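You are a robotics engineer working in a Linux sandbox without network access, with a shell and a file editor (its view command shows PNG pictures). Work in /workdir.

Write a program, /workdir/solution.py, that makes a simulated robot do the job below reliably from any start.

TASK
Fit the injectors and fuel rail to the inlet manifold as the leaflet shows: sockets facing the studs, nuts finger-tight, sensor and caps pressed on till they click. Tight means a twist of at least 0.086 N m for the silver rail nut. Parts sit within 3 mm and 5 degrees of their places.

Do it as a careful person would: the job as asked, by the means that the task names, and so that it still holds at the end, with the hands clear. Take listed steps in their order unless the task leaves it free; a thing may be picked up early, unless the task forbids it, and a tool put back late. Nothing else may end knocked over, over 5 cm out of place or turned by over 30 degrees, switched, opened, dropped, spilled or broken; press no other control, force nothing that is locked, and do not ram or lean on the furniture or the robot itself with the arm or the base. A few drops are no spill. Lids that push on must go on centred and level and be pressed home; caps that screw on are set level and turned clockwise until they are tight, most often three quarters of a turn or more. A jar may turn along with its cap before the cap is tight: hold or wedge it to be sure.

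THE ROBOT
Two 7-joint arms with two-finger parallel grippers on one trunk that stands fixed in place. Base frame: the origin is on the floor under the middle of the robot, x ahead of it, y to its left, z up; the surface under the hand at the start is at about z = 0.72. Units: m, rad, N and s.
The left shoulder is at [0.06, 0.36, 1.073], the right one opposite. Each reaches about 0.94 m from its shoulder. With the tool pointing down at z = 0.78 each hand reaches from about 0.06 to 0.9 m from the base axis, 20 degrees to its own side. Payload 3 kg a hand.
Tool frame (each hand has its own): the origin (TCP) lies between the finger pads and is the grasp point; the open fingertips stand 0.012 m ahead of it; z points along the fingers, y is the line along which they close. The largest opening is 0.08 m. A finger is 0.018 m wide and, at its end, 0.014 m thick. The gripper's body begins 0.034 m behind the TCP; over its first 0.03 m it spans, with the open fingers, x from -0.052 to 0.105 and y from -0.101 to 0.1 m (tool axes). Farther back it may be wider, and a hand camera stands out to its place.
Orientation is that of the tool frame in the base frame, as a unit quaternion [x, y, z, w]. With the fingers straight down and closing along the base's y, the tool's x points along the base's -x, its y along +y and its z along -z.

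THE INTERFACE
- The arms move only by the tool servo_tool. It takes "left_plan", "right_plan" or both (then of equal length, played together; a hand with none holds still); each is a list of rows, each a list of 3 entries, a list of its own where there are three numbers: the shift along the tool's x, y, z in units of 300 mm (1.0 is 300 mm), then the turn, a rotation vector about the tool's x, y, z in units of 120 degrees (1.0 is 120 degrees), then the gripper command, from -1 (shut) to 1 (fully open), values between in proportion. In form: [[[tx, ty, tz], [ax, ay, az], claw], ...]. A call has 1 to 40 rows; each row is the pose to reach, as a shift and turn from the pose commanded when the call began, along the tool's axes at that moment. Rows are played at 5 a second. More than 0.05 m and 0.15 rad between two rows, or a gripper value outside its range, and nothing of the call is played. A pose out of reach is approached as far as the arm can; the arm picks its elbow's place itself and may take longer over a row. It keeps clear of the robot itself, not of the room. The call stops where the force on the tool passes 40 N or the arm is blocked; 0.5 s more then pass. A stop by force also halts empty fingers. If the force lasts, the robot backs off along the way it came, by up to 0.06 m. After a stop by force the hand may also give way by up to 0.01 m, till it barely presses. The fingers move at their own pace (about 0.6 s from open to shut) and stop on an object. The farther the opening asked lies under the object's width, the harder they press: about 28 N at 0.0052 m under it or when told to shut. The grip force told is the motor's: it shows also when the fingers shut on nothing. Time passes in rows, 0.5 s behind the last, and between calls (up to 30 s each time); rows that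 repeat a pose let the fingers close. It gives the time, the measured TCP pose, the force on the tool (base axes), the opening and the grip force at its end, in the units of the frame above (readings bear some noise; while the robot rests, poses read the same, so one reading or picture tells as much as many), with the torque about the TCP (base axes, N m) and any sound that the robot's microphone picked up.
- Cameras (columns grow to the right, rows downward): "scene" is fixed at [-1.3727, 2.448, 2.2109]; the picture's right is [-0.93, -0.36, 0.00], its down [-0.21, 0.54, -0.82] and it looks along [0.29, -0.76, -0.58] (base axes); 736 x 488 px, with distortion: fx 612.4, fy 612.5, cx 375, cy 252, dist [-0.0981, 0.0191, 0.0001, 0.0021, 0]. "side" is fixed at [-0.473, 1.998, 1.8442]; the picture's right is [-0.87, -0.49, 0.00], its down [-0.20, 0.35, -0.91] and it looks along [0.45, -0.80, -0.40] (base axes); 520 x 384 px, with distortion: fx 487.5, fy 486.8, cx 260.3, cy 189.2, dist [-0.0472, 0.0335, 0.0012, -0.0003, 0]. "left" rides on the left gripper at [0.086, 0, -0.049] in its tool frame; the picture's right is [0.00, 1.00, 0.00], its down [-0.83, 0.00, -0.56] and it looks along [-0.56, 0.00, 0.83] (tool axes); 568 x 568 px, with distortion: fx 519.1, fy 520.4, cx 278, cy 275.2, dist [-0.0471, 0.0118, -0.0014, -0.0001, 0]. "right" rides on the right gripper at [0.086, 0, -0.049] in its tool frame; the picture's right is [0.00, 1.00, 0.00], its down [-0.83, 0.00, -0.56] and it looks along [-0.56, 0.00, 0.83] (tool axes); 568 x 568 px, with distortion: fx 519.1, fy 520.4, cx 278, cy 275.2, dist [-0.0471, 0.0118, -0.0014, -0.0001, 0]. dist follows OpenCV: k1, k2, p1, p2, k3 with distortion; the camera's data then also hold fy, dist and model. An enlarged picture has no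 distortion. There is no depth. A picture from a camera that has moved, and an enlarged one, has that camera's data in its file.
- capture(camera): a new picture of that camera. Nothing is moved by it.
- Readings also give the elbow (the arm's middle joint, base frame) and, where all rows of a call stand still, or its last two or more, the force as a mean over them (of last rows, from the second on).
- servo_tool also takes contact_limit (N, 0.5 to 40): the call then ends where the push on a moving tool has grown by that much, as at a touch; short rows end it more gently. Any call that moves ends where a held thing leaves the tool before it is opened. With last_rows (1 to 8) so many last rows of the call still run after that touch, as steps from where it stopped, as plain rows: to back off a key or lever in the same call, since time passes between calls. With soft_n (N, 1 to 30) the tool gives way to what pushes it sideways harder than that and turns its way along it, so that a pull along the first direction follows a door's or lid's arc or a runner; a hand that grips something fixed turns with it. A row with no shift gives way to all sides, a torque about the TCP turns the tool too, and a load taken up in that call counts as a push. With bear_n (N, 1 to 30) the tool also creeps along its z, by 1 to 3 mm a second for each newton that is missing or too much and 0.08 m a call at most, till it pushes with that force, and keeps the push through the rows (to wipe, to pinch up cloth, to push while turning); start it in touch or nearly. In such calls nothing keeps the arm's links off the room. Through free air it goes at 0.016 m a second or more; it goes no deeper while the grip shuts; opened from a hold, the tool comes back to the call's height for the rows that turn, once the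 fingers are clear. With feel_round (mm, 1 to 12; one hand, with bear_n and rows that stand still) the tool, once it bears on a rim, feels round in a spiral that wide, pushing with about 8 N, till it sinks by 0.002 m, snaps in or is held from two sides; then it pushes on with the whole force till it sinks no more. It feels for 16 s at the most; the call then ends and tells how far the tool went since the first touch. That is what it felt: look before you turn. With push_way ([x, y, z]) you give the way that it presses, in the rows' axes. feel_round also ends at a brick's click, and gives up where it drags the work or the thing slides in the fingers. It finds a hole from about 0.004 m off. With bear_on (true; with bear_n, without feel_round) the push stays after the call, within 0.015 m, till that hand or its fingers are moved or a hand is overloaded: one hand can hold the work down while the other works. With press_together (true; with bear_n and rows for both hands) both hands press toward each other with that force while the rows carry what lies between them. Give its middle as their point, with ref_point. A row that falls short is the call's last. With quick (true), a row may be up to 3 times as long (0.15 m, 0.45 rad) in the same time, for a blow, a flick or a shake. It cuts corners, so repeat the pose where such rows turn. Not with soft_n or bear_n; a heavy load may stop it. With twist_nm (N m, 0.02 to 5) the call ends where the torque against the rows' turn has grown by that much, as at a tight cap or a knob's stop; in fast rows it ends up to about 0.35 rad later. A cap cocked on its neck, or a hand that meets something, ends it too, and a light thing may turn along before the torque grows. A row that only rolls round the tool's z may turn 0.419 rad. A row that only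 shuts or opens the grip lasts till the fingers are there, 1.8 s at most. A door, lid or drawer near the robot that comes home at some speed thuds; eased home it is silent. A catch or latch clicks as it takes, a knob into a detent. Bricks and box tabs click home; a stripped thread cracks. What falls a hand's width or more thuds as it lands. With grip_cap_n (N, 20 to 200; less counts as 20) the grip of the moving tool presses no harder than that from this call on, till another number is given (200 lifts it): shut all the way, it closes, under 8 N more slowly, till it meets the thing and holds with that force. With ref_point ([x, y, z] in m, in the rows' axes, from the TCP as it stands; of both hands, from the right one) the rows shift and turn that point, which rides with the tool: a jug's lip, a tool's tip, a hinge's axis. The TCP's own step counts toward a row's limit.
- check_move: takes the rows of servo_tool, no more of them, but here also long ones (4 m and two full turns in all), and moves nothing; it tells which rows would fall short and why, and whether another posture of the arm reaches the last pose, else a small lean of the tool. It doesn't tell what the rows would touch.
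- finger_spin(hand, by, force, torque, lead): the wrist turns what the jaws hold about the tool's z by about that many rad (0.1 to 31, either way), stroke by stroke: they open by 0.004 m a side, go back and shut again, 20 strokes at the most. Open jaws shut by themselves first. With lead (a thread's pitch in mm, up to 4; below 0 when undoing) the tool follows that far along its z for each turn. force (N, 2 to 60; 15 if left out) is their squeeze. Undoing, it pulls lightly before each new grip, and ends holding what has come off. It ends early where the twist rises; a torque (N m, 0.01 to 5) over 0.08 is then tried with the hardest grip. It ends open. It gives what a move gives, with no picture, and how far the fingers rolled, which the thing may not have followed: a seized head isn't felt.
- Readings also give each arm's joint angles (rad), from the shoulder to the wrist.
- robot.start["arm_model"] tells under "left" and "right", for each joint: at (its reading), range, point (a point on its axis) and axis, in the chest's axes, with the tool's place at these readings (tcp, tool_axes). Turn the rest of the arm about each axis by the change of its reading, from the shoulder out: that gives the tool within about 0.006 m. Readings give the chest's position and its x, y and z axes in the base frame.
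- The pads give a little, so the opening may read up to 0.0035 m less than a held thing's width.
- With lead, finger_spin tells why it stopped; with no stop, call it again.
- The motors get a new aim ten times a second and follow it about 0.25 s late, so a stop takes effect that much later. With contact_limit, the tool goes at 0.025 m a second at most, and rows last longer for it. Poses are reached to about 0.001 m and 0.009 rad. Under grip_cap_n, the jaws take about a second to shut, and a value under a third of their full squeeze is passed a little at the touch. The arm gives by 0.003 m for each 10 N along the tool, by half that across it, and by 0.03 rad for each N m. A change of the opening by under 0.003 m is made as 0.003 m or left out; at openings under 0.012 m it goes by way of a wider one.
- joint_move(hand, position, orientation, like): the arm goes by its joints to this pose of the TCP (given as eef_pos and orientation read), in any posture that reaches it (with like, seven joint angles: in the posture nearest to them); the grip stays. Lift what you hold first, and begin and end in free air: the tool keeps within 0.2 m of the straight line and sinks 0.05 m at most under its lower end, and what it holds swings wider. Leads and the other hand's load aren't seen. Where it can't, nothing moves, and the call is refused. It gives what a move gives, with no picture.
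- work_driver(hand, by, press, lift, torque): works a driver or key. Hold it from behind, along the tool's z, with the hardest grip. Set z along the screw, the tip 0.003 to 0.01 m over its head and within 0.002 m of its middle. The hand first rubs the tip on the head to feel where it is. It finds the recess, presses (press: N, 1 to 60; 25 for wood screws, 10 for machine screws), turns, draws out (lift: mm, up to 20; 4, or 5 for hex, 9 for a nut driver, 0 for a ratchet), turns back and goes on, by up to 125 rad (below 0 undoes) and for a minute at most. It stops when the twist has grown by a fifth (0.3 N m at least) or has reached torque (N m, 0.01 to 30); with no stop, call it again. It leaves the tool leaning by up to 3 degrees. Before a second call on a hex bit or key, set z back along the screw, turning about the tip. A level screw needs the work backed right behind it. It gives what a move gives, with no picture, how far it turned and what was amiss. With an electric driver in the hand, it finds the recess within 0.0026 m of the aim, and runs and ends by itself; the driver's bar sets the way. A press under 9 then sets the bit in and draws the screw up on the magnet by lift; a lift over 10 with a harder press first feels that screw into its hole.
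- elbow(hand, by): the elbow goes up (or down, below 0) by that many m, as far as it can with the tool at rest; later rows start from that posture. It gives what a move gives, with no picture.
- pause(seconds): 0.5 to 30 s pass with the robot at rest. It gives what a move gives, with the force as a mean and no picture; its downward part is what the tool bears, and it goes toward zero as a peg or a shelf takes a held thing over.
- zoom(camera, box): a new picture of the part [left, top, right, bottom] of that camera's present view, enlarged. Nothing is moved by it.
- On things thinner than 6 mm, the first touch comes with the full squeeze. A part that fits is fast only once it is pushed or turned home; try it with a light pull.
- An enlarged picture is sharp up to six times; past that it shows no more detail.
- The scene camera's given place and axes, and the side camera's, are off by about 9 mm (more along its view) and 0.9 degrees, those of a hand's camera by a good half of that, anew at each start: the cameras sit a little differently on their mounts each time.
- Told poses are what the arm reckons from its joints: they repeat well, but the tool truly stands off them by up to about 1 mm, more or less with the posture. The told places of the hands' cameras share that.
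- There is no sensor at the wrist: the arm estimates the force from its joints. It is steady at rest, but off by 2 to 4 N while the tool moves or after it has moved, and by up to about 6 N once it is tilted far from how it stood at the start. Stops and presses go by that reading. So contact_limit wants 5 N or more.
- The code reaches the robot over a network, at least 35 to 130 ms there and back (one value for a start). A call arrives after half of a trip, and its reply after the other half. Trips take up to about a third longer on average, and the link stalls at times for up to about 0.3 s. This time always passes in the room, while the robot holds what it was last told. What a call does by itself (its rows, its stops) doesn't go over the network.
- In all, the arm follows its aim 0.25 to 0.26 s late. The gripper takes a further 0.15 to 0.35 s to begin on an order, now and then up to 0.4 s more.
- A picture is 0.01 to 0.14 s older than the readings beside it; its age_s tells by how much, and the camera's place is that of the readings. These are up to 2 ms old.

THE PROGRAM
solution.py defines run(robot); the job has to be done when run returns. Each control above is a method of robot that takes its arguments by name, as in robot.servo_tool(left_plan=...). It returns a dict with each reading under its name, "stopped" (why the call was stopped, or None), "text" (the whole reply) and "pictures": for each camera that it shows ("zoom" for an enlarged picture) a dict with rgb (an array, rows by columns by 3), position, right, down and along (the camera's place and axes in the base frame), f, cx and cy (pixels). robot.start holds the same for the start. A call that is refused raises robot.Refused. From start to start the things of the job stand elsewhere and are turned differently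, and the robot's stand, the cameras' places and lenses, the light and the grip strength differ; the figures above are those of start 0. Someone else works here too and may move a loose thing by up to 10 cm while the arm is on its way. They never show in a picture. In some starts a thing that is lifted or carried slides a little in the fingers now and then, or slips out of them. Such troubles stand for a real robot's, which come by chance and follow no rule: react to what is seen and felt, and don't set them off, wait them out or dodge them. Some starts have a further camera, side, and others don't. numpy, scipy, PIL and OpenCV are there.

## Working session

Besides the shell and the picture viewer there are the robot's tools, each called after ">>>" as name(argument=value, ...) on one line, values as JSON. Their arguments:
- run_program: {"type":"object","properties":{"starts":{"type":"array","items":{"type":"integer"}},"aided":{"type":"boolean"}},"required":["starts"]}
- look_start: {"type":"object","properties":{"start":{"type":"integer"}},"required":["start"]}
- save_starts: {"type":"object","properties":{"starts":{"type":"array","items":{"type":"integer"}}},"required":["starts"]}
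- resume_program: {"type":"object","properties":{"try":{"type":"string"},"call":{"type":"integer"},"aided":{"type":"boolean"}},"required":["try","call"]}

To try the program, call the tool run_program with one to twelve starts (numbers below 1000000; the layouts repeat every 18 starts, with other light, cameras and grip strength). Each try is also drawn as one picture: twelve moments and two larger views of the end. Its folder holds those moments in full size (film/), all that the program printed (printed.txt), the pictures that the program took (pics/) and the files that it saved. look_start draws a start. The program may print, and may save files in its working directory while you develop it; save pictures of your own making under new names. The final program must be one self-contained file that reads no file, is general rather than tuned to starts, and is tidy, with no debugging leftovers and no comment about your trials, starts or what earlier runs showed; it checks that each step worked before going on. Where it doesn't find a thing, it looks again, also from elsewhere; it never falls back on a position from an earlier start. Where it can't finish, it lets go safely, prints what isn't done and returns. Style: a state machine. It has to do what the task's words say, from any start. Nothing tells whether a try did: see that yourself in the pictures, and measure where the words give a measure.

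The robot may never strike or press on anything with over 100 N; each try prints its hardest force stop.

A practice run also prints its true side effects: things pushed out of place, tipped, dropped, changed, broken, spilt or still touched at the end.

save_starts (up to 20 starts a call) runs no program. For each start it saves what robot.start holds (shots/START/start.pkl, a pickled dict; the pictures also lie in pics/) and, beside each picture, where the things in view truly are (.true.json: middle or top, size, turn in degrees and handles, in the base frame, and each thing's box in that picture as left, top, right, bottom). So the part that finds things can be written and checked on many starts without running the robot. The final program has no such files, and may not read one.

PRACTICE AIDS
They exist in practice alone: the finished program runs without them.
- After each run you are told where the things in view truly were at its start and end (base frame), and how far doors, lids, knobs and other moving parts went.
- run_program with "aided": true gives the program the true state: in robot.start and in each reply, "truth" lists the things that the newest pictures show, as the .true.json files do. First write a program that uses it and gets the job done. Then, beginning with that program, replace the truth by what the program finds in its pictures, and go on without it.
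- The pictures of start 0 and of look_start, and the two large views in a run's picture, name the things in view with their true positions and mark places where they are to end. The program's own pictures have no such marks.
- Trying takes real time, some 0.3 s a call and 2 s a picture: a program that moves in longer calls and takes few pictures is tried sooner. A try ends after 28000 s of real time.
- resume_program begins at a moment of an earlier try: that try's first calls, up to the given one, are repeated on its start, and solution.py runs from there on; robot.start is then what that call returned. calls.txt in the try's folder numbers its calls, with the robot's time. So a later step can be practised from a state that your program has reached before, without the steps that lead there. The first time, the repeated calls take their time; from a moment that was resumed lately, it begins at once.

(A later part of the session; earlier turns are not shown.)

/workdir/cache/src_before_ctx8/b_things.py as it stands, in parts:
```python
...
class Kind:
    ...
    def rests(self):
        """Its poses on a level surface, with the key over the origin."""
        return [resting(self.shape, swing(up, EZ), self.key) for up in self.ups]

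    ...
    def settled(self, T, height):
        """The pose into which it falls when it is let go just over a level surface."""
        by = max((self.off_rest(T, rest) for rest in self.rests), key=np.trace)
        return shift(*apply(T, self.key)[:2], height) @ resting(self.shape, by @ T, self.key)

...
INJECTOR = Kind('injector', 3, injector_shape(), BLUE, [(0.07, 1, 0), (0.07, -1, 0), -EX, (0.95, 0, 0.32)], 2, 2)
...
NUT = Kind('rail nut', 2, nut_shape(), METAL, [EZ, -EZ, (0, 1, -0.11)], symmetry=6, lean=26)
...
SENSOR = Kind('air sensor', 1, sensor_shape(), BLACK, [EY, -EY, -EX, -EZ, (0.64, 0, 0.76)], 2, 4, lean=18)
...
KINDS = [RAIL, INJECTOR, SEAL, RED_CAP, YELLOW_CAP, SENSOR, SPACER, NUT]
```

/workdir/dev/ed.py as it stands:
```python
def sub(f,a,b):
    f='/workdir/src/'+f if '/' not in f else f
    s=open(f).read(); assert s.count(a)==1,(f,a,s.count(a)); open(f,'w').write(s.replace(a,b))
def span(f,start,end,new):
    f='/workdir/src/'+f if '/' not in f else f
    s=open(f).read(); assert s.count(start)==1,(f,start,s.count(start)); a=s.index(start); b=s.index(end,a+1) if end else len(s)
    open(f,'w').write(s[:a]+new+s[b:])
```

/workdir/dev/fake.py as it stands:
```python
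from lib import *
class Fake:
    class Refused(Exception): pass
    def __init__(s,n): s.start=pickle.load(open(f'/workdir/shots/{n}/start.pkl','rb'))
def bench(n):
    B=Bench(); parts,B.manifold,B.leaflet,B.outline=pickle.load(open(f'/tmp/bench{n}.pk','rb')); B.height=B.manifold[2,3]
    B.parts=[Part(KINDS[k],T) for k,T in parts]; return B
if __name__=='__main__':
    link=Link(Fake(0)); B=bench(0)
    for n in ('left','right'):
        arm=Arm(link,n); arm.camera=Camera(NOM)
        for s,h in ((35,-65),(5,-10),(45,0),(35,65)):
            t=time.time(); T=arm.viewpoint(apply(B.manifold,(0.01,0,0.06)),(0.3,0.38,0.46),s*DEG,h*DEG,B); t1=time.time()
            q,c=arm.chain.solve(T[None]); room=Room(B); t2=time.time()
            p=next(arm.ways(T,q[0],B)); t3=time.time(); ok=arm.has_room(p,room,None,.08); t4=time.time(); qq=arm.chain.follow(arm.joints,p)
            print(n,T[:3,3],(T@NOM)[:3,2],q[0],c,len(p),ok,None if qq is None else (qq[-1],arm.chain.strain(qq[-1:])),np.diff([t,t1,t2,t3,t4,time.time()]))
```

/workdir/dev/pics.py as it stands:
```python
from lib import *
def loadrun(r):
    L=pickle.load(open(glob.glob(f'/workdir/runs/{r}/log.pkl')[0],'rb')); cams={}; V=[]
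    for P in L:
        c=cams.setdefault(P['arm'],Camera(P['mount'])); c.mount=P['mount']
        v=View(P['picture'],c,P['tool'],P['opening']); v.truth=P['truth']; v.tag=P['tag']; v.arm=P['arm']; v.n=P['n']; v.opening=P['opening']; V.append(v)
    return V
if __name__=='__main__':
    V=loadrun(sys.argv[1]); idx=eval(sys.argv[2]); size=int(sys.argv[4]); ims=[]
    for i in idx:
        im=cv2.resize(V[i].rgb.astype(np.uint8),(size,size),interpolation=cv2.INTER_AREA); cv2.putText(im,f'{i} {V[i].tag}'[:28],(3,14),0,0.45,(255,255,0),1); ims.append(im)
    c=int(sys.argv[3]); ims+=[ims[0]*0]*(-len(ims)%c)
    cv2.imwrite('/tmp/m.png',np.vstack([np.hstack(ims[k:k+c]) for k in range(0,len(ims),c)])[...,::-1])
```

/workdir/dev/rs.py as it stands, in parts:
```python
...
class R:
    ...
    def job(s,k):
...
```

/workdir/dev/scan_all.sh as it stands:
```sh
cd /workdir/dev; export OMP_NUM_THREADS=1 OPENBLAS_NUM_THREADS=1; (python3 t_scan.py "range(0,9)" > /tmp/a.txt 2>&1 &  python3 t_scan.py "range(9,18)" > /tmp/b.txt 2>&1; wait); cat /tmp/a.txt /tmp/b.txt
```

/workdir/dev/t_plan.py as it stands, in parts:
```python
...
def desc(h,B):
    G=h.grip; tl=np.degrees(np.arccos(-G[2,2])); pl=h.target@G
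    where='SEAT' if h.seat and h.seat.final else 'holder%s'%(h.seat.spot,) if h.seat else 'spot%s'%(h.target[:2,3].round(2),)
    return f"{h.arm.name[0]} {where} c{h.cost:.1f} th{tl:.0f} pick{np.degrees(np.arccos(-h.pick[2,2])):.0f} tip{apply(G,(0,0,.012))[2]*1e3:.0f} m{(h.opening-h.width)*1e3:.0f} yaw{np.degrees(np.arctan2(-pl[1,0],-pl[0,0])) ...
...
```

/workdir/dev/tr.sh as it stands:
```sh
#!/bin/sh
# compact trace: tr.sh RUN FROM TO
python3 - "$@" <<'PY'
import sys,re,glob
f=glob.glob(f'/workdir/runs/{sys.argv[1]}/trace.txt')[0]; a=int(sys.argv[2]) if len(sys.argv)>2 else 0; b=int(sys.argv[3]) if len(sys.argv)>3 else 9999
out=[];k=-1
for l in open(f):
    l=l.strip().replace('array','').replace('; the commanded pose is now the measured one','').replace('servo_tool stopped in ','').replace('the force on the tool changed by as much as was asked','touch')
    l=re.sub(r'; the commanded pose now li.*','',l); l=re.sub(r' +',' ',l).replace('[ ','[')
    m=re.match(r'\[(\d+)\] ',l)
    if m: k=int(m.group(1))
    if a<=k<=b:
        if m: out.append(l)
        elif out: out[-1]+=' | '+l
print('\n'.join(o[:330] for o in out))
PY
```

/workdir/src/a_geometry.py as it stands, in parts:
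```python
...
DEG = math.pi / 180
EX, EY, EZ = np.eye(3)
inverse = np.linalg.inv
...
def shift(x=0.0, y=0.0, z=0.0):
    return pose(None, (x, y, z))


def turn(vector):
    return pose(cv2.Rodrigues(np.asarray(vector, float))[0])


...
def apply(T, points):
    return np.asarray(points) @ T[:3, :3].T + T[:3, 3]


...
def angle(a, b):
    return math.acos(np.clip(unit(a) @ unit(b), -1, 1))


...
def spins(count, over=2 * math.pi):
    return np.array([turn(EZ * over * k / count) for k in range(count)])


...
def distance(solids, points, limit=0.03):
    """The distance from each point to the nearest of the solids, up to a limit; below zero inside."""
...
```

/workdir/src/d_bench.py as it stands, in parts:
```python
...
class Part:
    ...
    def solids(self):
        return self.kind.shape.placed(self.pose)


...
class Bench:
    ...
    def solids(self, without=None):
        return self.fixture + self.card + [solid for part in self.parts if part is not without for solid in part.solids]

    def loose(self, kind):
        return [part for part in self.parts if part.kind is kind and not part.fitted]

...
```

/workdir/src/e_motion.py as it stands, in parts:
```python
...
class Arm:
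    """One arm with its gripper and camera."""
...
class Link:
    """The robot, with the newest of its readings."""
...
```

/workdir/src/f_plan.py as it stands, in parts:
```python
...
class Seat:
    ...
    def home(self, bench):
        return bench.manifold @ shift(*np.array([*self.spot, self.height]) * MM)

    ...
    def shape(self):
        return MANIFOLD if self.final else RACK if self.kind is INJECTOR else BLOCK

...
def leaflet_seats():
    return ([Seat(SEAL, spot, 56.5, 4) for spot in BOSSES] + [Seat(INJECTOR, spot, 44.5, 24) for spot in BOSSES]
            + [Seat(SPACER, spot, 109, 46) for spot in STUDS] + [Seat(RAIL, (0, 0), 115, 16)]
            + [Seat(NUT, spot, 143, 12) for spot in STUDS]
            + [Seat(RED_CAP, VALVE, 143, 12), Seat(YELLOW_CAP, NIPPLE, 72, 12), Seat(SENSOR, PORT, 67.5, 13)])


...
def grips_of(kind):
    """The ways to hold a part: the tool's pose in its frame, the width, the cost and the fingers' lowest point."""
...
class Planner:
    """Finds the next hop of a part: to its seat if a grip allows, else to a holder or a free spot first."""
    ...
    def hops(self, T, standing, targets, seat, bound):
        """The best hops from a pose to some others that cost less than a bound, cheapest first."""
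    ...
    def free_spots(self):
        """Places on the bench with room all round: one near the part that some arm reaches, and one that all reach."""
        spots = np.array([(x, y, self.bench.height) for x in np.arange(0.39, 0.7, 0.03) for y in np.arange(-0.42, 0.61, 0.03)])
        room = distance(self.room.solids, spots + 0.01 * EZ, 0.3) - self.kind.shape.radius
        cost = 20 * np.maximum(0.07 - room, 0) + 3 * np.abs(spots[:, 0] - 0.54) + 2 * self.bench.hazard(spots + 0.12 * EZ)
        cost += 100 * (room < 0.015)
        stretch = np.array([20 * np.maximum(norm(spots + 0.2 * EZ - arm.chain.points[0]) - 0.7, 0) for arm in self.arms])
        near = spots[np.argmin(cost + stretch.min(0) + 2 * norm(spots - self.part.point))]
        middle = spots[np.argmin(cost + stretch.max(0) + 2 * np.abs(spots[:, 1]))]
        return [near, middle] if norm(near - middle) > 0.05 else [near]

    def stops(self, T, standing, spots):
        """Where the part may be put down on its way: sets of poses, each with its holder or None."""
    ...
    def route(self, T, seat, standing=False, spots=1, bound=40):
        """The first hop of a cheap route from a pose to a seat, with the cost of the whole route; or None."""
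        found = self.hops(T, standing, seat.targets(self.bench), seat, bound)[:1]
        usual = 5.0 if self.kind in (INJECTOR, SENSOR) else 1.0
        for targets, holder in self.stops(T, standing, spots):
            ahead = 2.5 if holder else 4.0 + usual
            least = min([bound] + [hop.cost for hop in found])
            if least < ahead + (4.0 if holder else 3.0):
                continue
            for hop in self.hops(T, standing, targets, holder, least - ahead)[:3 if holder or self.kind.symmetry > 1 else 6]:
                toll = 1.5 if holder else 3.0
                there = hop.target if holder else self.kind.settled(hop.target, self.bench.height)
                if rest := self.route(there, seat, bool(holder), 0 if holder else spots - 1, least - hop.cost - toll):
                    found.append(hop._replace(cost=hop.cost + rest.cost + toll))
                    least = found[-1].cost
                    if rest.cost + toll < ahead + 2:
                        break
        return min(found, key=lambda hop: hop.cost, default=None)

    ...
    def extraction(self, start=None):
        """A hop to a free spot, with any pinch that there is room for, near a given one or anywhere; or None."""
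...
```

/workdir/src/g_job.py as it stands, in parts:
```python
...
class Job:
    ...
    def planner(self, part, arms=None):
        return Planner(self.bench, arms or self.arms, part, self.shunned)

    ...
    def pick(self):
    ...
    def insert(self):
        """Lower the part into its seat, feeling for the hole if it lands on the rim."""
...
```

```bash
cd /workdir && dev/tr.sh 025_start97 | cut -c1-300 | awk '/rail nut at/{f=1} f' | head -70
```

```text
[128] t695 c346 p100 choose | r rail nut at [130 -251 7] -> SEAT c2.0 th0 pick0 tip3 w13+14
[129] t695 c346 p100 approach | refit (([0.3, -0.4, 0.4]), '3 deg', 'sharp 0.80') | r rail nut at [131 -251 7] -> SEAT c1.8 th0 pick0 tip3 w13+14
[130] t699 c348 p101 pick
[131] t709 c353 p101 carry | in_hand truth-guess [-0.6 -0.6 -0.2] truth-fit [-0.1 0. -0.3] tilt 0 fit 0 yaw -105.0 | slide [-0.8 0.1 0.1] [-0. 0. -0.1] drift [0.1 0. -0.1] open 12.3
[132] t713 c355 p102 insert | 357 row 4 (right hand): touch; the commanded pose now l | left 7.5
[133] t716 c357 p102 tighten | 362 finger_spin the twist at the wrist rose to the torque asked for | 364 finger_spin the twist at the wrist rose to the torque asked for
[134] t886 c364 p102 release
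[135] t889 c366 p102 check | near_seat 1 rail nut (([0.1, -0.2, 0.6]), ([0.4, 0. , 31.9]))
[136] t889 c367 p103 choose | r rail nut at [22 -441 7] -> SEAT c2.3 th0 pick0 tip3 w13+14
[137] t889 c367 p103 approach | refit (([0.9, -0.5, 0.3]), '0 deg', 'sharp 0.72') | r rail nut at [23 -442 7] -> SEAT c2.3 th0 pick0 tip3 w13+14
[138] t892 c369 p104 pick
[139] t900 c374 p104 carry | 375 row 16 (right hand): the held thing left the tool ['heard: thud'] | TROUBLE stopped in row 16 (right hand): the held thing left the tool
[140] t905 c375 p104 recover
[141] t908 c377 p105 search | missing {}
[142] t908 c377 p105 choose
[143] t908 c377 p105 review | near_seat 2 rail nut (([0.5, 0.5, -1.2]), ([-0.1, 0.1, 31.9]))
[144] t914 c383 p109 choose | l rail nut at [-146 6 7] -> SEAT c1.8 th0 pick0 tip3 w13+14
[145] t914 c383 p109 approach | refit (([3.7, -2.1, -1.6]), '180 deg', 'sharp 0.55')
[146] t924 c386 p110 choose
[147] t924 c386 p110 extract | r rail nut at [-142 4 5] -> spot[0.48 0.09] c0.5 th172 pick8 tip7 w17+14 | cpu 16.3
[148] t924 c386 p110 approach | refit (([0.3, 0.9, -0. ]), '0 deg', 'sharp 0.61') | r rail nut at [-142 5 5] -> spot[0.48 0.09] c0.5 th173 pick7 tip7 w17+14
[149] t950 c389 p111 pick
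[150] t962 c394 p111 carry | in_hand truth-guess [0.8 -0.1 0.1] truth-fit [0.1 -0.6 0. ] tilt 179 fit 179 yaw 130.0 | slide [0.6 -0.1 0.1] [0.7 0.7 -0.9] drift [0. 0. 0.] open 15.0
[151] t964 c396 p112 put_down
[152] t968 c397 p112 release
[153] t972 c400 p112 choose
[154] t972 c400 p112 inspect | refit (([-1. , -0.2, 0.1]), '5 deg', 'sharp 0.40')
[155] t985 c405 p114 choose
[156] t985 c405 p114 extract | r rail nut at [-148 60 5] -> spot[0.48 0.09] c0.4 th175 pick5 tip8 w17+14 | cpu 13.5
[157] t985 c405 p114 approach | refit (([0.3, 0.4, -0.2]), '1 deg', 'sharp 0.52') | r rail nut at [-148 60 5] -> spot[0.48 0.09] c0.4 th175 pick5 tip8 w17+14
[158] t1009 c408 p115 pick
[159] t1020 c413 p115 carry | in_hand truth-guess [0.1 -0.4 -0.5] truth-fit [-1.5 -0.9 0.8] tilt 180 fit 179 yaw 133.0 | slide [1.5 0. -1.2] [0.3 1.4 -0.6] drift [0. 0. 0.] open 15.0
[160] t1021 c415 p116 put_down | 416 row 16 (right hand): touch; the commanded pose now
[161] t1025 c416 p116 release
[162] t1029 c419 p116 choose
[163] t1029 c419 p116 inspect | refit (([-1.6, -0.4, 0.2]), '1 deg', 'sharp 0.38')
[164] t1042 c424 p118 choose
[165] t1042 c424 p118 extract | r rail nut at [-149 60 5] -> spot[0.48 0.09] c0.4 th172 pick8 tip8 w17+14 | cpu 14.1
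[166] t1042 c424 p118 approach | refit (([0.6, 0.4, -0.2]), '0 deg', 'sharp 0.54') | r rail nut at [-148 60 5] -> spot[0.48 0.09] c0.4 th174 pick6 tip8 w17+14
[167] t1067 c427 p119 pick
[168] t1078 c432 p119 carry | in_hand truth-guess [0.3 -0.1 -0.4] truth-fit [-0.9 -0.5 0.6] tilt 180 fit 179 yaw 135.0 | slide [1.2 0.1 -1. ] [0. 1.4 -0.1] drift [0. 0. 0.] open 14.7
[169] t1079 c434 p120 put_down | 435 row 16 (right hand): touch; the commanded pose now
[170] t1083 c435 p120 release
[171] t1087 c438 p120 choose
[172] t1087 c438 p120 inspect | refit (([-2.1, -0.3, 0.2]), '1 deg', 'sharp 0.39')
[173] t1103 c445 p122 choose
[174] t1103 c445 p122 extract | r rail nut at [-149 60 5] -> spot[0.48 0.09] c0.4 th175 pick5 tip8 w17+14 | cpu 13.8
[175] t1103 c445 p122 approach | refit (([0.4, 0.1, -0.2]), '1 deg', 'sharp 0.51') | r rail nut at [-149 60 5] -> spot[0.48 0.09] c0.4 th175 pick5 tip8 w17+14
[176] t1127 c448 p123 pick
[177] t1138 c453 p123 carry | in_hand truth-guess [0.5 0. -0.3] truth-fit [-0.9 -0.5 0.5] tilt 179 fit 178 yaw 135.0 | slide [1.4 0.1 -0.7] [-0.1 1.2 0.1] drift [0. 0. 0.] open 15.0
[178] t1139 c455 p124 put_down | 456 row 16 (right hand): touch; the commanded pose now
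[179] t1144 c456 p124 release
[180] t1147 c459 p124 choose
[181] t1147 c459 p124 inspect | refit (([-2.1, -0.4, 0. ]), '0 deg', 'sharp 0.40')
[182] t1161 c464 p126 choose
[183] t1161 c464 p126 extract | l rail nut at [-150 60 5] -> spot[0.48 0.09] c0.4 th170 pick10 tip6 w17+14 | cpu 13.8
[184] t1161 c464 p126 approach | refit (([0.3, -0.4, -0. ]), '1 deg', 'sharp 0.54') | l rail nut at [-149 59 5] -> spot[0.48 0.09] c0.4 th167 pick13 tip6 w17+14
[185] t1178 c466 p127 pick
[186] t1189 c471 p127 carry | in_hand truth-guess [0.3 -0.3 0.5] truth-fit [-0.1 0.4 0.2] tilt 180 fit 179 yaw 135.0 | slide [0.4 0.3 0.3] [-0.1 1.3 -0. ] drift [0. 0. 0.] open 15.0
[187] t1190 c473 p128 put_down | 474 row 16 (left hand): touch; the commanded pose now l
[188] t1194 c474 p128 release
[189] t1198 c477 p128 choose
[190] t1198 c477 p128 inspect | refit (([-0.1, -0. , 0.1]), '1 deg', 'sharp 0.38')
[191] t1206 c481 p130 choose
[192] t1206 c481 p130 extract | r rail nut at [-148 60 5] -> spot[0.48 0.09] c0.4 th175 pick5 tip8 w17+14 | cpu 14.4
[193] t1206 c481 p130 approach | refit (([0.6, 0.3, -0.2]), '60 deg', 'sharp 0.52') | r rail nut at [-147 60 5] -> spot[0.48 0.09] c1.8 th171 pick9 tip4 w17+14
[194] t1231 c484 p131 approach | refit (([0.1, -0.3, -0.1]), '0 deg', 'sharp 0.51') | r rail nut at [-147 60 5] -> spot[0.48 0.09] c1.8 th170 pick10 tip4 w17+14
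[195] t1236 c486 p132 pick
[196] t1247 c491 p132 carry | in_hand truth-guess [0.8 0.1 0.3] truth-fit [-0.7 -0.2 1. ] tilt 180 fit 179 yaw 76.0 | slide [1.4 0. -0.7] [-0.3 1. -0.1] drift [0. 0. 0.] open 15.4
[197] t1250 c493 p133 put_down
```

```bash
cd /workdir && cat > /tmp/t1.py <<'EOF'
from rs import *
r=R('025_start97'); J=r.job(155); B=J.bench; part=B.loose(NUT)[0]
print(part.pose, B.height, [(p.kind.name,p.point) for p in B.parts if not p.fitted])
P=J.planner(part); print(P.free_spots())
print(P.route(part.pose,J.seat), P.route(part.pose,J.seat,spots=2))
for targets,holder in P.stops(part.pose,False,1):
    H=P.hops(part.pose,False,targets,holder,40)
    print(len(targets),'tilt',np.unique((np.degrees(np.arccos(targets[:,2,2]))).round()),len(H),[(h.arm.name,round(h.cost,1),round(angle(h.target[:3,2],EZ)/DEG),round(angle(NUT.settled(h.target,B.height)[:3,2],EZ)/DEG)) for h in H[:4]])
g=grips_of(NUT); th=np.degrees(np.arccos(-g.tools[:,2,2])).round(); 
import collections; print(sorted(collections.Counter(zip((g.widths*1e3).round(),th)).items()))
for rest in NUT.rests:
    T=shift(0.48,0.09,B.height)@rest; h=P.route(T,J.seat,spots=1); print(round(angle(T[:3,2],EZ)/DEG), h and (round(h.cost,1),h.seat is not None,round(angle(h.target[:3,2],EZ)/DEG)))
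EOF
./py /tmp/t1.py 2>&1 | sed 's/np.float64//g; s/array//g'
```

```text
[[ 0.77  0.64 -0.    0.48]
 [ 0.64 -0.77  0.    0.09]
 [-0.   -0.   -1.    0.73]
 [ 0.    0.    0.    1.  ]] 0.7202399764516592 [('yellow cap', ([ 0.48, -0.02,  0.73])), ('red cap', ([0.51, 0.38, 0.73])), ('air sensor', ([0.74, 0.37, 0.73])), ('rail nut', ([0.48, 0.09, 0.73]))]
[([0.48, 0.09, 0.72])]
None None
8 tilt [180.] 6 [('right', (4.1), 180, 180), ('right', (4.5), 180, 180), ('right', (4.6), 180, 180), ('right', (5.1), 180, 180)]
64 tilt [ 70.  96. 122.] 3 [('right', (6.5), 122, 96), ('right', (6.5), 122, 96), ('right', (6.6), 122, 96)]
32 tilt [26.] 0 []
[(((13.0), (0.0)), 4), (((13.0), (12.0)), 8), (((13.0), (24.0)), 8), (((13.0), (36.0)), 8), (((13.0), (48.0)), 30), (((13.0), (63.0)), 28), (((13.0), (70.0)), 28), (((13.0), (80.0)), 30), (((13.0), (90.0)), 30), (((13.0), (105.0)), 32), (((13.0), (120.0)), 32), (((13.0), (135.0)), 32), (((13.0), (155.0)), 8), (((13.0), (180.0)), 4), (((16.0), (0.0)), 6), (((16.0), (12.0)), 12), (((16.0), (24.0)), 12), (((16.0), (36.0)), 12), (((16.0), (48.0)), 48), (((16.0), (63.0)), 48), (((16.0), (70.0)), 48), (((16.0), (80.0)), 48), (((16.0), (90.0)), 48), (((16.0), (105.0)), 48), (((16.0), (120.0)), 48), (((16.0), (135.0)), 46), (((16.0), (155.0)), 12), (((16.0), (180.0)), 6)]
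0 ((1.6), True, 0)
180 None
96 None
```

```bash
cd /workdir && cat dev/t_lie.py; cat > /tmp/t1.py <<'EOF'
from rs import *
r=R('025_start97'); J=r.job(155); B=J.bench; part=B.loose(NUT)[0]
P=J.planner(part)
for spin in spins(8):
  T=shift(0.48,0.09,B.height)@spin@NUT.rests[2]; out=[]
  for targets,holder in P.stops(T,False,1):
    H=P.hops(T,False,targets,holder,40)
    out.append((np.unique((np.degrees(np.arccos(targets[:,2,2]))).round()),len(H),[(h.arm.name[0],round(h.cost,1),round(angle(h.pick[:3,2],-EZ)/DEG),round(angle((h.target@h.grip)[:3,2],-EZ)/DEG)) for h in H[:2]]))
  print(out)
EOF
./py /tmp/t1.py 2>&1 | sed 's/np.float64//g; s/array//g'
```

```text
from fake import *
from t_plan import desc
link=Link(Fake(1)); arms=[Arm(link,s) for s in ('left','right')]
seats={s.kind:s for s in leaflet_seats()}; rng=np.random.default_rng(0)
for kind in KINDS:
  if len(sys.argv)>1 and kind.name not in sys.argv[1]: continue
  for j,rest in enumerate(kind.rests):
    if j<kind.usual: continue
    for at in ((0.5,0.33),(0.62,-0.3)):
        B=bench(1); B.parts=[]; part=Part(kind,shift(*at,B.height)@turn(EZ*rng.uniform(0,6.3))@rest); B.parts.append(part); out=[]; held=False; t=time.time()
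        for i in range(5):
            PL=Planner(B,arms,part); h=PL.route(part.pose,seats[kind],held) or PL.route(part.pose,seats[kind],held,2)
            if h is None: out.append('NONE'); break
            out.append(desc(h,B).split(' m')[0]); part.pose=h.target if h.seat else kind.settled(h.target,B.height); held=bool(h.seat)
            if h.seat and h.seat.final: break
        print(kind.name,np.round(kind.ups[j],2),'%.0fs'%(time.time()-t),' | '.join(out),flush=True)
[(([96.]), 0, []), (([154.]), 0, []), (([26.]), 0, [])]
[(([96.]), 12, [('r', (4.6), 9, 9), ('r', (4.7), 9, 9)]), (([154.]), 6, [('r', (6.1), 24, 34), ('r', (6.3), 9, 49)]), (([26.]), 0, [])]
[(([96.]), 12, [('r', (4.2), 6, 6), ('r', (4.8), 6, 6)]), (([154.]), 6, [('r', (5.7), 9, 49), ('r', (6.0), 9, 49)]), (([26.]), 0, [])]
[(([96.]), 12, [('r', (4.8), 6, 6), ('r', (5.0), 6, 6)]), (([154.]), 6, [('r', (5.8), 9, 49), ('r', (6.1), 9, 49)]), (([26.]), 0, [])]
[(([96.]), 0, []), (([154.]), 0, []), (([26.]), 0, [])]
[(([96.]), 12, [('r', (4.8), 16, 16), ('r', (4.8), 16, 16)]), (([154.]), 3, [('r', (9.0), 9, 49), ('r', (9.4), 9, 49)]), (([26.]), 3, [('r', (6.8), 26, 44), ('r', (7.2), 26, 44)])]
[(([96.]), 10, [('r', (4.3), 9, 9), ('r', (5.0), 9, 9)]), (([154.]), 0, []), (([26.]), 3, [('r', (7.3), 26, 44), ('r', (7.5), 26, 44)])]
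[(([96.]), 12, [('l', (5.0), 26, 26), ('r', (5.1), 6, 6)]), (([154.]), 0, []), (([26.]), 3, [('l', (7.3), 26, 44), ('r', (7.5), 26, 44)])]
```

```bash
cd /workdir && cat > /tmp/e.py <<'EOF'
import sys; sys.path.insert(0,'/workdir/dev')
from ed import *
sub('f_plan.py','''        cost += 100 * (room < 0.015)
''','''        cost += 100 * (room < 0.015) + 10 * (0.14 - distance(self.room.solids, spots + 0.07 * EZ, 0.14))
''')
sub('f_plan.py','''            for hop in self.hops(T, standing, targets, holder, least - ahead)[:3 if holder or self.kind.symmetry > 1 else 6]:
''','''            for hop in self.hops(T, standing, targets, holder, least - ahead)[:3 if holder else 4 + 2 * spots]:
''')
EOF
python3 /tmp/e.py; cat dev/fake.py; cat > dev/t_lie.py <<'EOF'
from fake import *
from t_plan import desc
seats=leaflet_seats(); rng=np.random.default_rng(int(sys.argv[2]))
for kind in KINDS:
  if kind.name not in sys.argv[1]: continue
  for j,rest in enumerate(kind.rests):
    if j<kind.usual and kind not in (INJECTOR,SENSOR): continue
    for rep in range(int(sys.argv[3])):
        n=rng.integers(17); link=Link(Fake(n)); arms=[Arm(link,s) for s in ('left','right')]
        B=bench(n)
        for seat in seats:
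            ps=B.loose(seat.kind)
            if seat.kind is kind:
                if ps: B.parts.remove(ps[0])
                break
            if ps: ps[0].pose=seat.home(B); ps[0].fitted=True
        while 1:
            at=np.array([rng.uniform(0.38,0.72),rng.uniform(-0.35,0.5),B.height])
            if distance(B.solids(),at+0.004*EZ,0.2)>kind.shape.radius+0.012: break
        part=Part(kind,shift(*at)@turn(EZ*rng.uniform(0,6.3))@rest); B.parts.append(part); out=[]; held=False; t=time.time()
        for i in range(6):
            PL=Planner(B,arms,part); h=PL.route(part.pose,seat,held); tag=''
            if h is None: h=PL.route(part.pose,seat,held,2); tag='2:'
            if h is None: h=PL.extraction(); tag='X:'
            if h is None: out.append('NONE'); break
            out.append(tag+desc(h,B).split(' th')[0]); part.pose=h.target if h.seat else kind.settled(h.target,B.height); held=bool(h.seat)
            if h.seat and h.seat.final: break
        print('ok ' if 'SEAT' in out[-1] else 'BAD',kind.name,j,n,(apply(inverse(B.manifold),at)[:2]*1e3).round(),'%.0fs'%(time.time()-t),' | '.join(out),flush=True)
EOF
(./py dev/t_lie.py "rail nut,seal,spacer" 1 8 > /tmp/a.txt &  ./py dev/t_lie.py "red cap,air sensor" 1 5 > /tmp/b.txt; wait); cat /tmp/a.txt /tmp/b.txt | cut -c1-220
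```

```text
from lib import *
class Fake:
    class Refused(Exception): pass
    def __init__(s,n): s.start=pickle.load(open(f'/workdir/shots/{n}/start.pkl','rb'))
def bench(n):
    B=Bench(); parts,B.manifold,B.leaflet,B.outline=pickle.load(open(f'/tmp/bench{n}.pk','rb')); B.height=B.manifold[2,3]
    B.parts=[Part(KINDS[k],T) for k,T in parts]; return B
if __name__=='__main__':
    link=Link(Fake(0)); B=bench(0)
    for n in ('left','right'):
        arm=Arm(link,n); arm.camera=Camera(NOM)
        for s,h in ((35,-65),(5,-10),(45,0),(35,65)):
            t=time.time(); T=arm.viewpoint(apply(B.manifold,(0.01,0,0.06)),(0.3,0.38,0.46),s*DEG,h*DEG,B); t1=time.time()
            q,c=arm.chain.solve(T[None]); room=Room(B); t2=time.time()
            p=next(arm.ways(T,q[0],B)); t3=time.time(); ok=arm.has_room(p,room,None,.08); t4=time.time(); qq=arm.chain.follow(arm.joints,p)
            print(n,T[:3,3],(T@NOM)[:3,2],q[0],c,len(p),ok,None if qq is None else (qq[-1],arm.chain.strain(qq[-1:])),np.diff([t,t1,t2,t3,t4,time.time()]))
ok  seal 1 8 [ 124. -308.] 7s r SEAT c9.5
ok  seal 1 8 [ -12. -406.] 4s r spot[ 0.54 -0.42] c9.5 | r SEAT c4.0
ok  seal 1 14 [-135.  190.] 6s l spot[ 0.48 -0.12] c9.1 | l SEAT c3.2
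ok  seal 1 9 [ -94. -166.] 6s r spot[0.42 0.12] c9.7 | r SEAT c3.4
ok  seal 1 15 [-161.  456.] 5s l spot[0.45 0.03] c9.1 | r SEAT c3.5
ok  seal 1 3 [-33. 403.] 5s l SEAT c9.9
ok  seal 1 1 [-144.  494.] 5s l spot[ 0.39 -0.03] c10.1 | l SEAT c3.5
ok  seal 1 12 [-209.   51.] 6s r spot[ 0.48 -0.09] c9.3 | l SEAT c3.2
ok  spacer 1 6 [-227.  115.] 1s l SEAT c6.1
ok  spacer 1 10 [-24. 260.] 1s l SEAT c7.1
ok  spacer 1 9 [-15. 389.] 1s l SEAT c7.5
ok  spacer 1 13 [  75. -318.] 1s r SEAT c5.8
ok  spacer 1 3 [ 95. 314.] 0s l SEAT c6.4
ok  spacer 1 14 [-156. -474.] 1s r SEAT c6.0
ok  spacer 1 4 [  86. -290.] 1s l SEAT c6.6
ok  spacer 1 12 [-105.   22.] 1s r SEAT c5.9
ok  rail nut 1 8 [115. 273.] 62s 2:l spot[0.48 0.51] c22.6 | l spot[0.48 0.51] c12.9 | l SEAT c2.8
ok  rail nut 1 11 [  25. -272.] 20s 2:r spot[ 0.54 -0.14] c21.3 | r spot[ 0.54 -0.15] c11.8 | l SEAT c1.9
ok  rail nut 1 15 [-121.   88.] 19s 2:l spot[0.45 0.  ] c21.0 | l spot[0.45 0.  ] c11.4 | r SEAT c2.0
ok  rail nut 1 3 [-138.  -94.] 15s 2:l spot[ 0.48 -0.18] c21.7 | r spot[ 0.48 -0.18] c11.8 | l SEAT c2.0
ok  rail nut 1 10 [ -56. -290.] 62s 2:r spot[ 0.54 -0.31] c21.3 | r spot[ 0.54 -0.3 ] c11.7 | r SEAT c2.3
ok  rail nut 1 4 [  24. -163.] 12s 2:r spot[ 0.54 -0.06] c20.7 | r spot[ 0.54 -0.06] c11.3 | l SEAT c1.7
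ok  rail nut 1 5 [-113. -163.] 51s 2:r spot[0.48 0.  ] c21.1 | r spot[0.48 0.  ] c11.4 | r SEAT c1.8
ok  rail nut 1 10 [-116. -162.] 56s 2:r spot[ 0.54 -0.29] c21.5 | r spot[ 0.54 -0.3 ] c12.0 | r SEAT c2.3
ok  rail nut 2 15 [-205.  138.] 2s l spot[ 0.45 -0.  ] c11.9 | r SEAT c2.0
ok  rail nut 2 4 [  49. -220.] 13s 2:l spot[ 0.54 -0.06] c19.1 | r spot[ 0.54 -0.06] c11.1 | l SEAT c1.7
ok  rail nut 2 9 [-211. -107.] 4s l spot[ 0.42 -0.18] c12.0 | l SEAT c2.0
ok  rail nut 2 6 [-141. -164.] 2s r spot[ 0.54 -0.18] c13.4 | l SEAT c2.0
ok  rail nut 2 2 [-34. 242.] 2s l spot[0.54 0.3 ] c12.8 | l SEAT c2.3
ok  rail nut 2 16 [-45. 350.] 2s l spot[0.51 0.45] c13.0 | l SEAT c2.6
ok  rail nut 2 6 [-222.  -15.] 2s r spot[ 0.54 -0.18] c12.0 | l SEAT c2.0
ok  rail nut 2 8 [-153.    1.] 2s r spot[0.39 0.03] c13.0 | r SEAT c1.9
ok  red cap 1 8 [ 124. -308.] 9s r spot[ 0.54 -0.23] c12.9 | r SEAT c7.3
ok  red cap 1 8 [ -12. -406.] 9s r spot[ 0.54 -0.34] c12.3 | r SEAT c6.7
ok  red cap 1 14 [-135.  190.] 7s l spot[ 0.53 -0.13] c12.3 | r SEAT c6.4
ok  red cap 1 9 [ -94. -166.] 8s r spot[ 0.54 -0.43] c12.9 | r SEAT c6.8
ok  red cap 1 15 [-161.  456.] 10s l spot[0.5  0.08] c12.7 | r SEAT c6.9
ok  red cap 2 3 [-33. 403.] 2s l SEAT c8.2
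ok  red cap 2 1 [-144.  494.] 0s l SEAT c7.3
ok  red cap 2 12 [-209.   51.] 1s r SEAT c6.9
ok  red cap 2 6 [  64. -397.] 0s r SEAT c6.5
ok  red cap 2 10 [ -43. -327.] 0s r SEAT c6.5
ok  air sensor 0 13 [   4. -259.] 1s l holder(35, 405) c7.9 | l SEAT c2.0
ok  air sensor 0 14 [   7. -354.] 1s l holder(35, 405) c9.4 | l SEAT c2.0
ok  air sensor 0 1 [-170.  397.] 8s l spot[0.45 0.34] c13.0 | l holder(35, 405) c8.1 | l SEAT c2.1
ok  air sensor 0 11 [-107. -474.] 1s l holder(35, 405) c9.8 | l SEAT c2.0
ok  air sensor 0 4 [  86. -290.] 4s l spot[ 0.55 -0.11] c13.1 | l holder(35, 405) c8.1 | l SEAT c2.0
ok  air sensor 1 12 [-31. 205.] 4s l holder(35, 405) c12.2 | l SEAT c2.9
ok  air sensor 1 15 [-87. 579.] 1s l holder(35, 405) c9.5 | l SEAT c2.9
ok  air sensor 1 2 [ -99. -410.] 7s r spot[ 0.47 -0.01] c14.5 | l holder(35, 405) c9.6 | l SEAT c3.0
ok  air sensor 1 7 [  13. -200.] 7s r spot[ 0.41 -0.01] c14.8 | l holder(35, 405) c9.5 | l SEAT c3.0
ok  air sensor 1 15 [-229.  520.] 11s l spot[0.51 0.29] c13.3 | l holder(35, 405) c8.3 | l SEAT c2.9
ok  air sensor 2 2 [-190.  157.] 1s l holder(35, 405) c8.3 | l SEAT c2.2
ok  air sensor 2 6 [-114. -426.] 1s l holder(35, 405) c10.1 | l SEAT c2.2
ok  air sensor 2 9 [-212.  258.] 1s l holder(35, 405) c11.7 | l SEAT c2.2
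ok  air sensor 2 7 [-100.  357.] 1s l holder(35, 405) c11.3 | l SEAT c2.2
ok  air sensor 2 1 [-131.  517.] 1s l holder(35, 405) c8.2 | l SEAT c2.4
ok  air sensor 3 13 [-111. -418.] 9s r spot[ 0.56 -0.12] c15.5 | l holder(35, 405) c8.4 | l SEAT c2.0
ok  air sensor 3 15 [-121.  177.] 9s r spot[0.5 0.1] c14.8 | r holder(35, 405) c8.8 | l SEAT c2.8
ok  air sensor 3 12 [-125.  -98.] 3s l spot[ 0.56 -0.15] c16.3 | l holder(35, 405) c8.9 | l SEAT c2.6
ok  air sensor 3 2 [-230. -189.] 18s r spot[ 0.54 -0.2 ] c15.2 | l holder(35, 405) c8.7 | l SEAT c2.2
ok  air sensor 3 1 [132. 328.] 7s l spot[0.45 0.32] c14.8 | l holder(35, 405) c8.0 | l SEAT c2.4
ok  air sensor 4 11 [-172.  -65.] 0s l SEAT c2.6
ok  air sensor 4 12 [-204.  -49.] 0s l SEAT c3.8
ok  air sensor 4 16 [-197.  390.] 0s l SEAT c2.7
ok  air sensor 4 5 [-197.  390.] 0s l SEAT c4.4
ok  air sensor 4 16 [-184.  -96.] 0s l SEAT c2.5/workdir/dev/t_plan.py:5: RuntimeWarning: invalid value encountered in arccos
  return f"{h.arm.name[0]} {where} c{h.cost:.1f} th{tl:.0f} pick{np.degrees(np.arccos(-h.pick[2,2])):.0f} tip{apply(G,(0,0,.012))[2]*1e3:.0f} m{(h.opening-h.width)*1e3:.0f} yaw{np.degrees(np.arctan2(-pl[1,0],-pl[0,0])):.0f}"
```

```bash
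cd /workdir && cat build.sh && wc -l src/* && ./build.sh dev/x_run.py && ls runs 2>/dev/null | tail -5; ls
```

```text
#!/bin/sh
cd /workdir; cat src/*.py "$@" > solution.py
   292 src/a_geometry.py
   202 src/b_things.py
   298 src/c_vision.py
   311 src/d_bench.py
   445 src/e_motion.py
   352 src/f_plan.py
   472 src/g_job.py
  2372 total
025_start93
025_start94
025_start95
025_start96
025_start97
build.sh
cache
dev
pics
py
runs
shots
solution.py
src
start0
texts.txt
trace.txt
```

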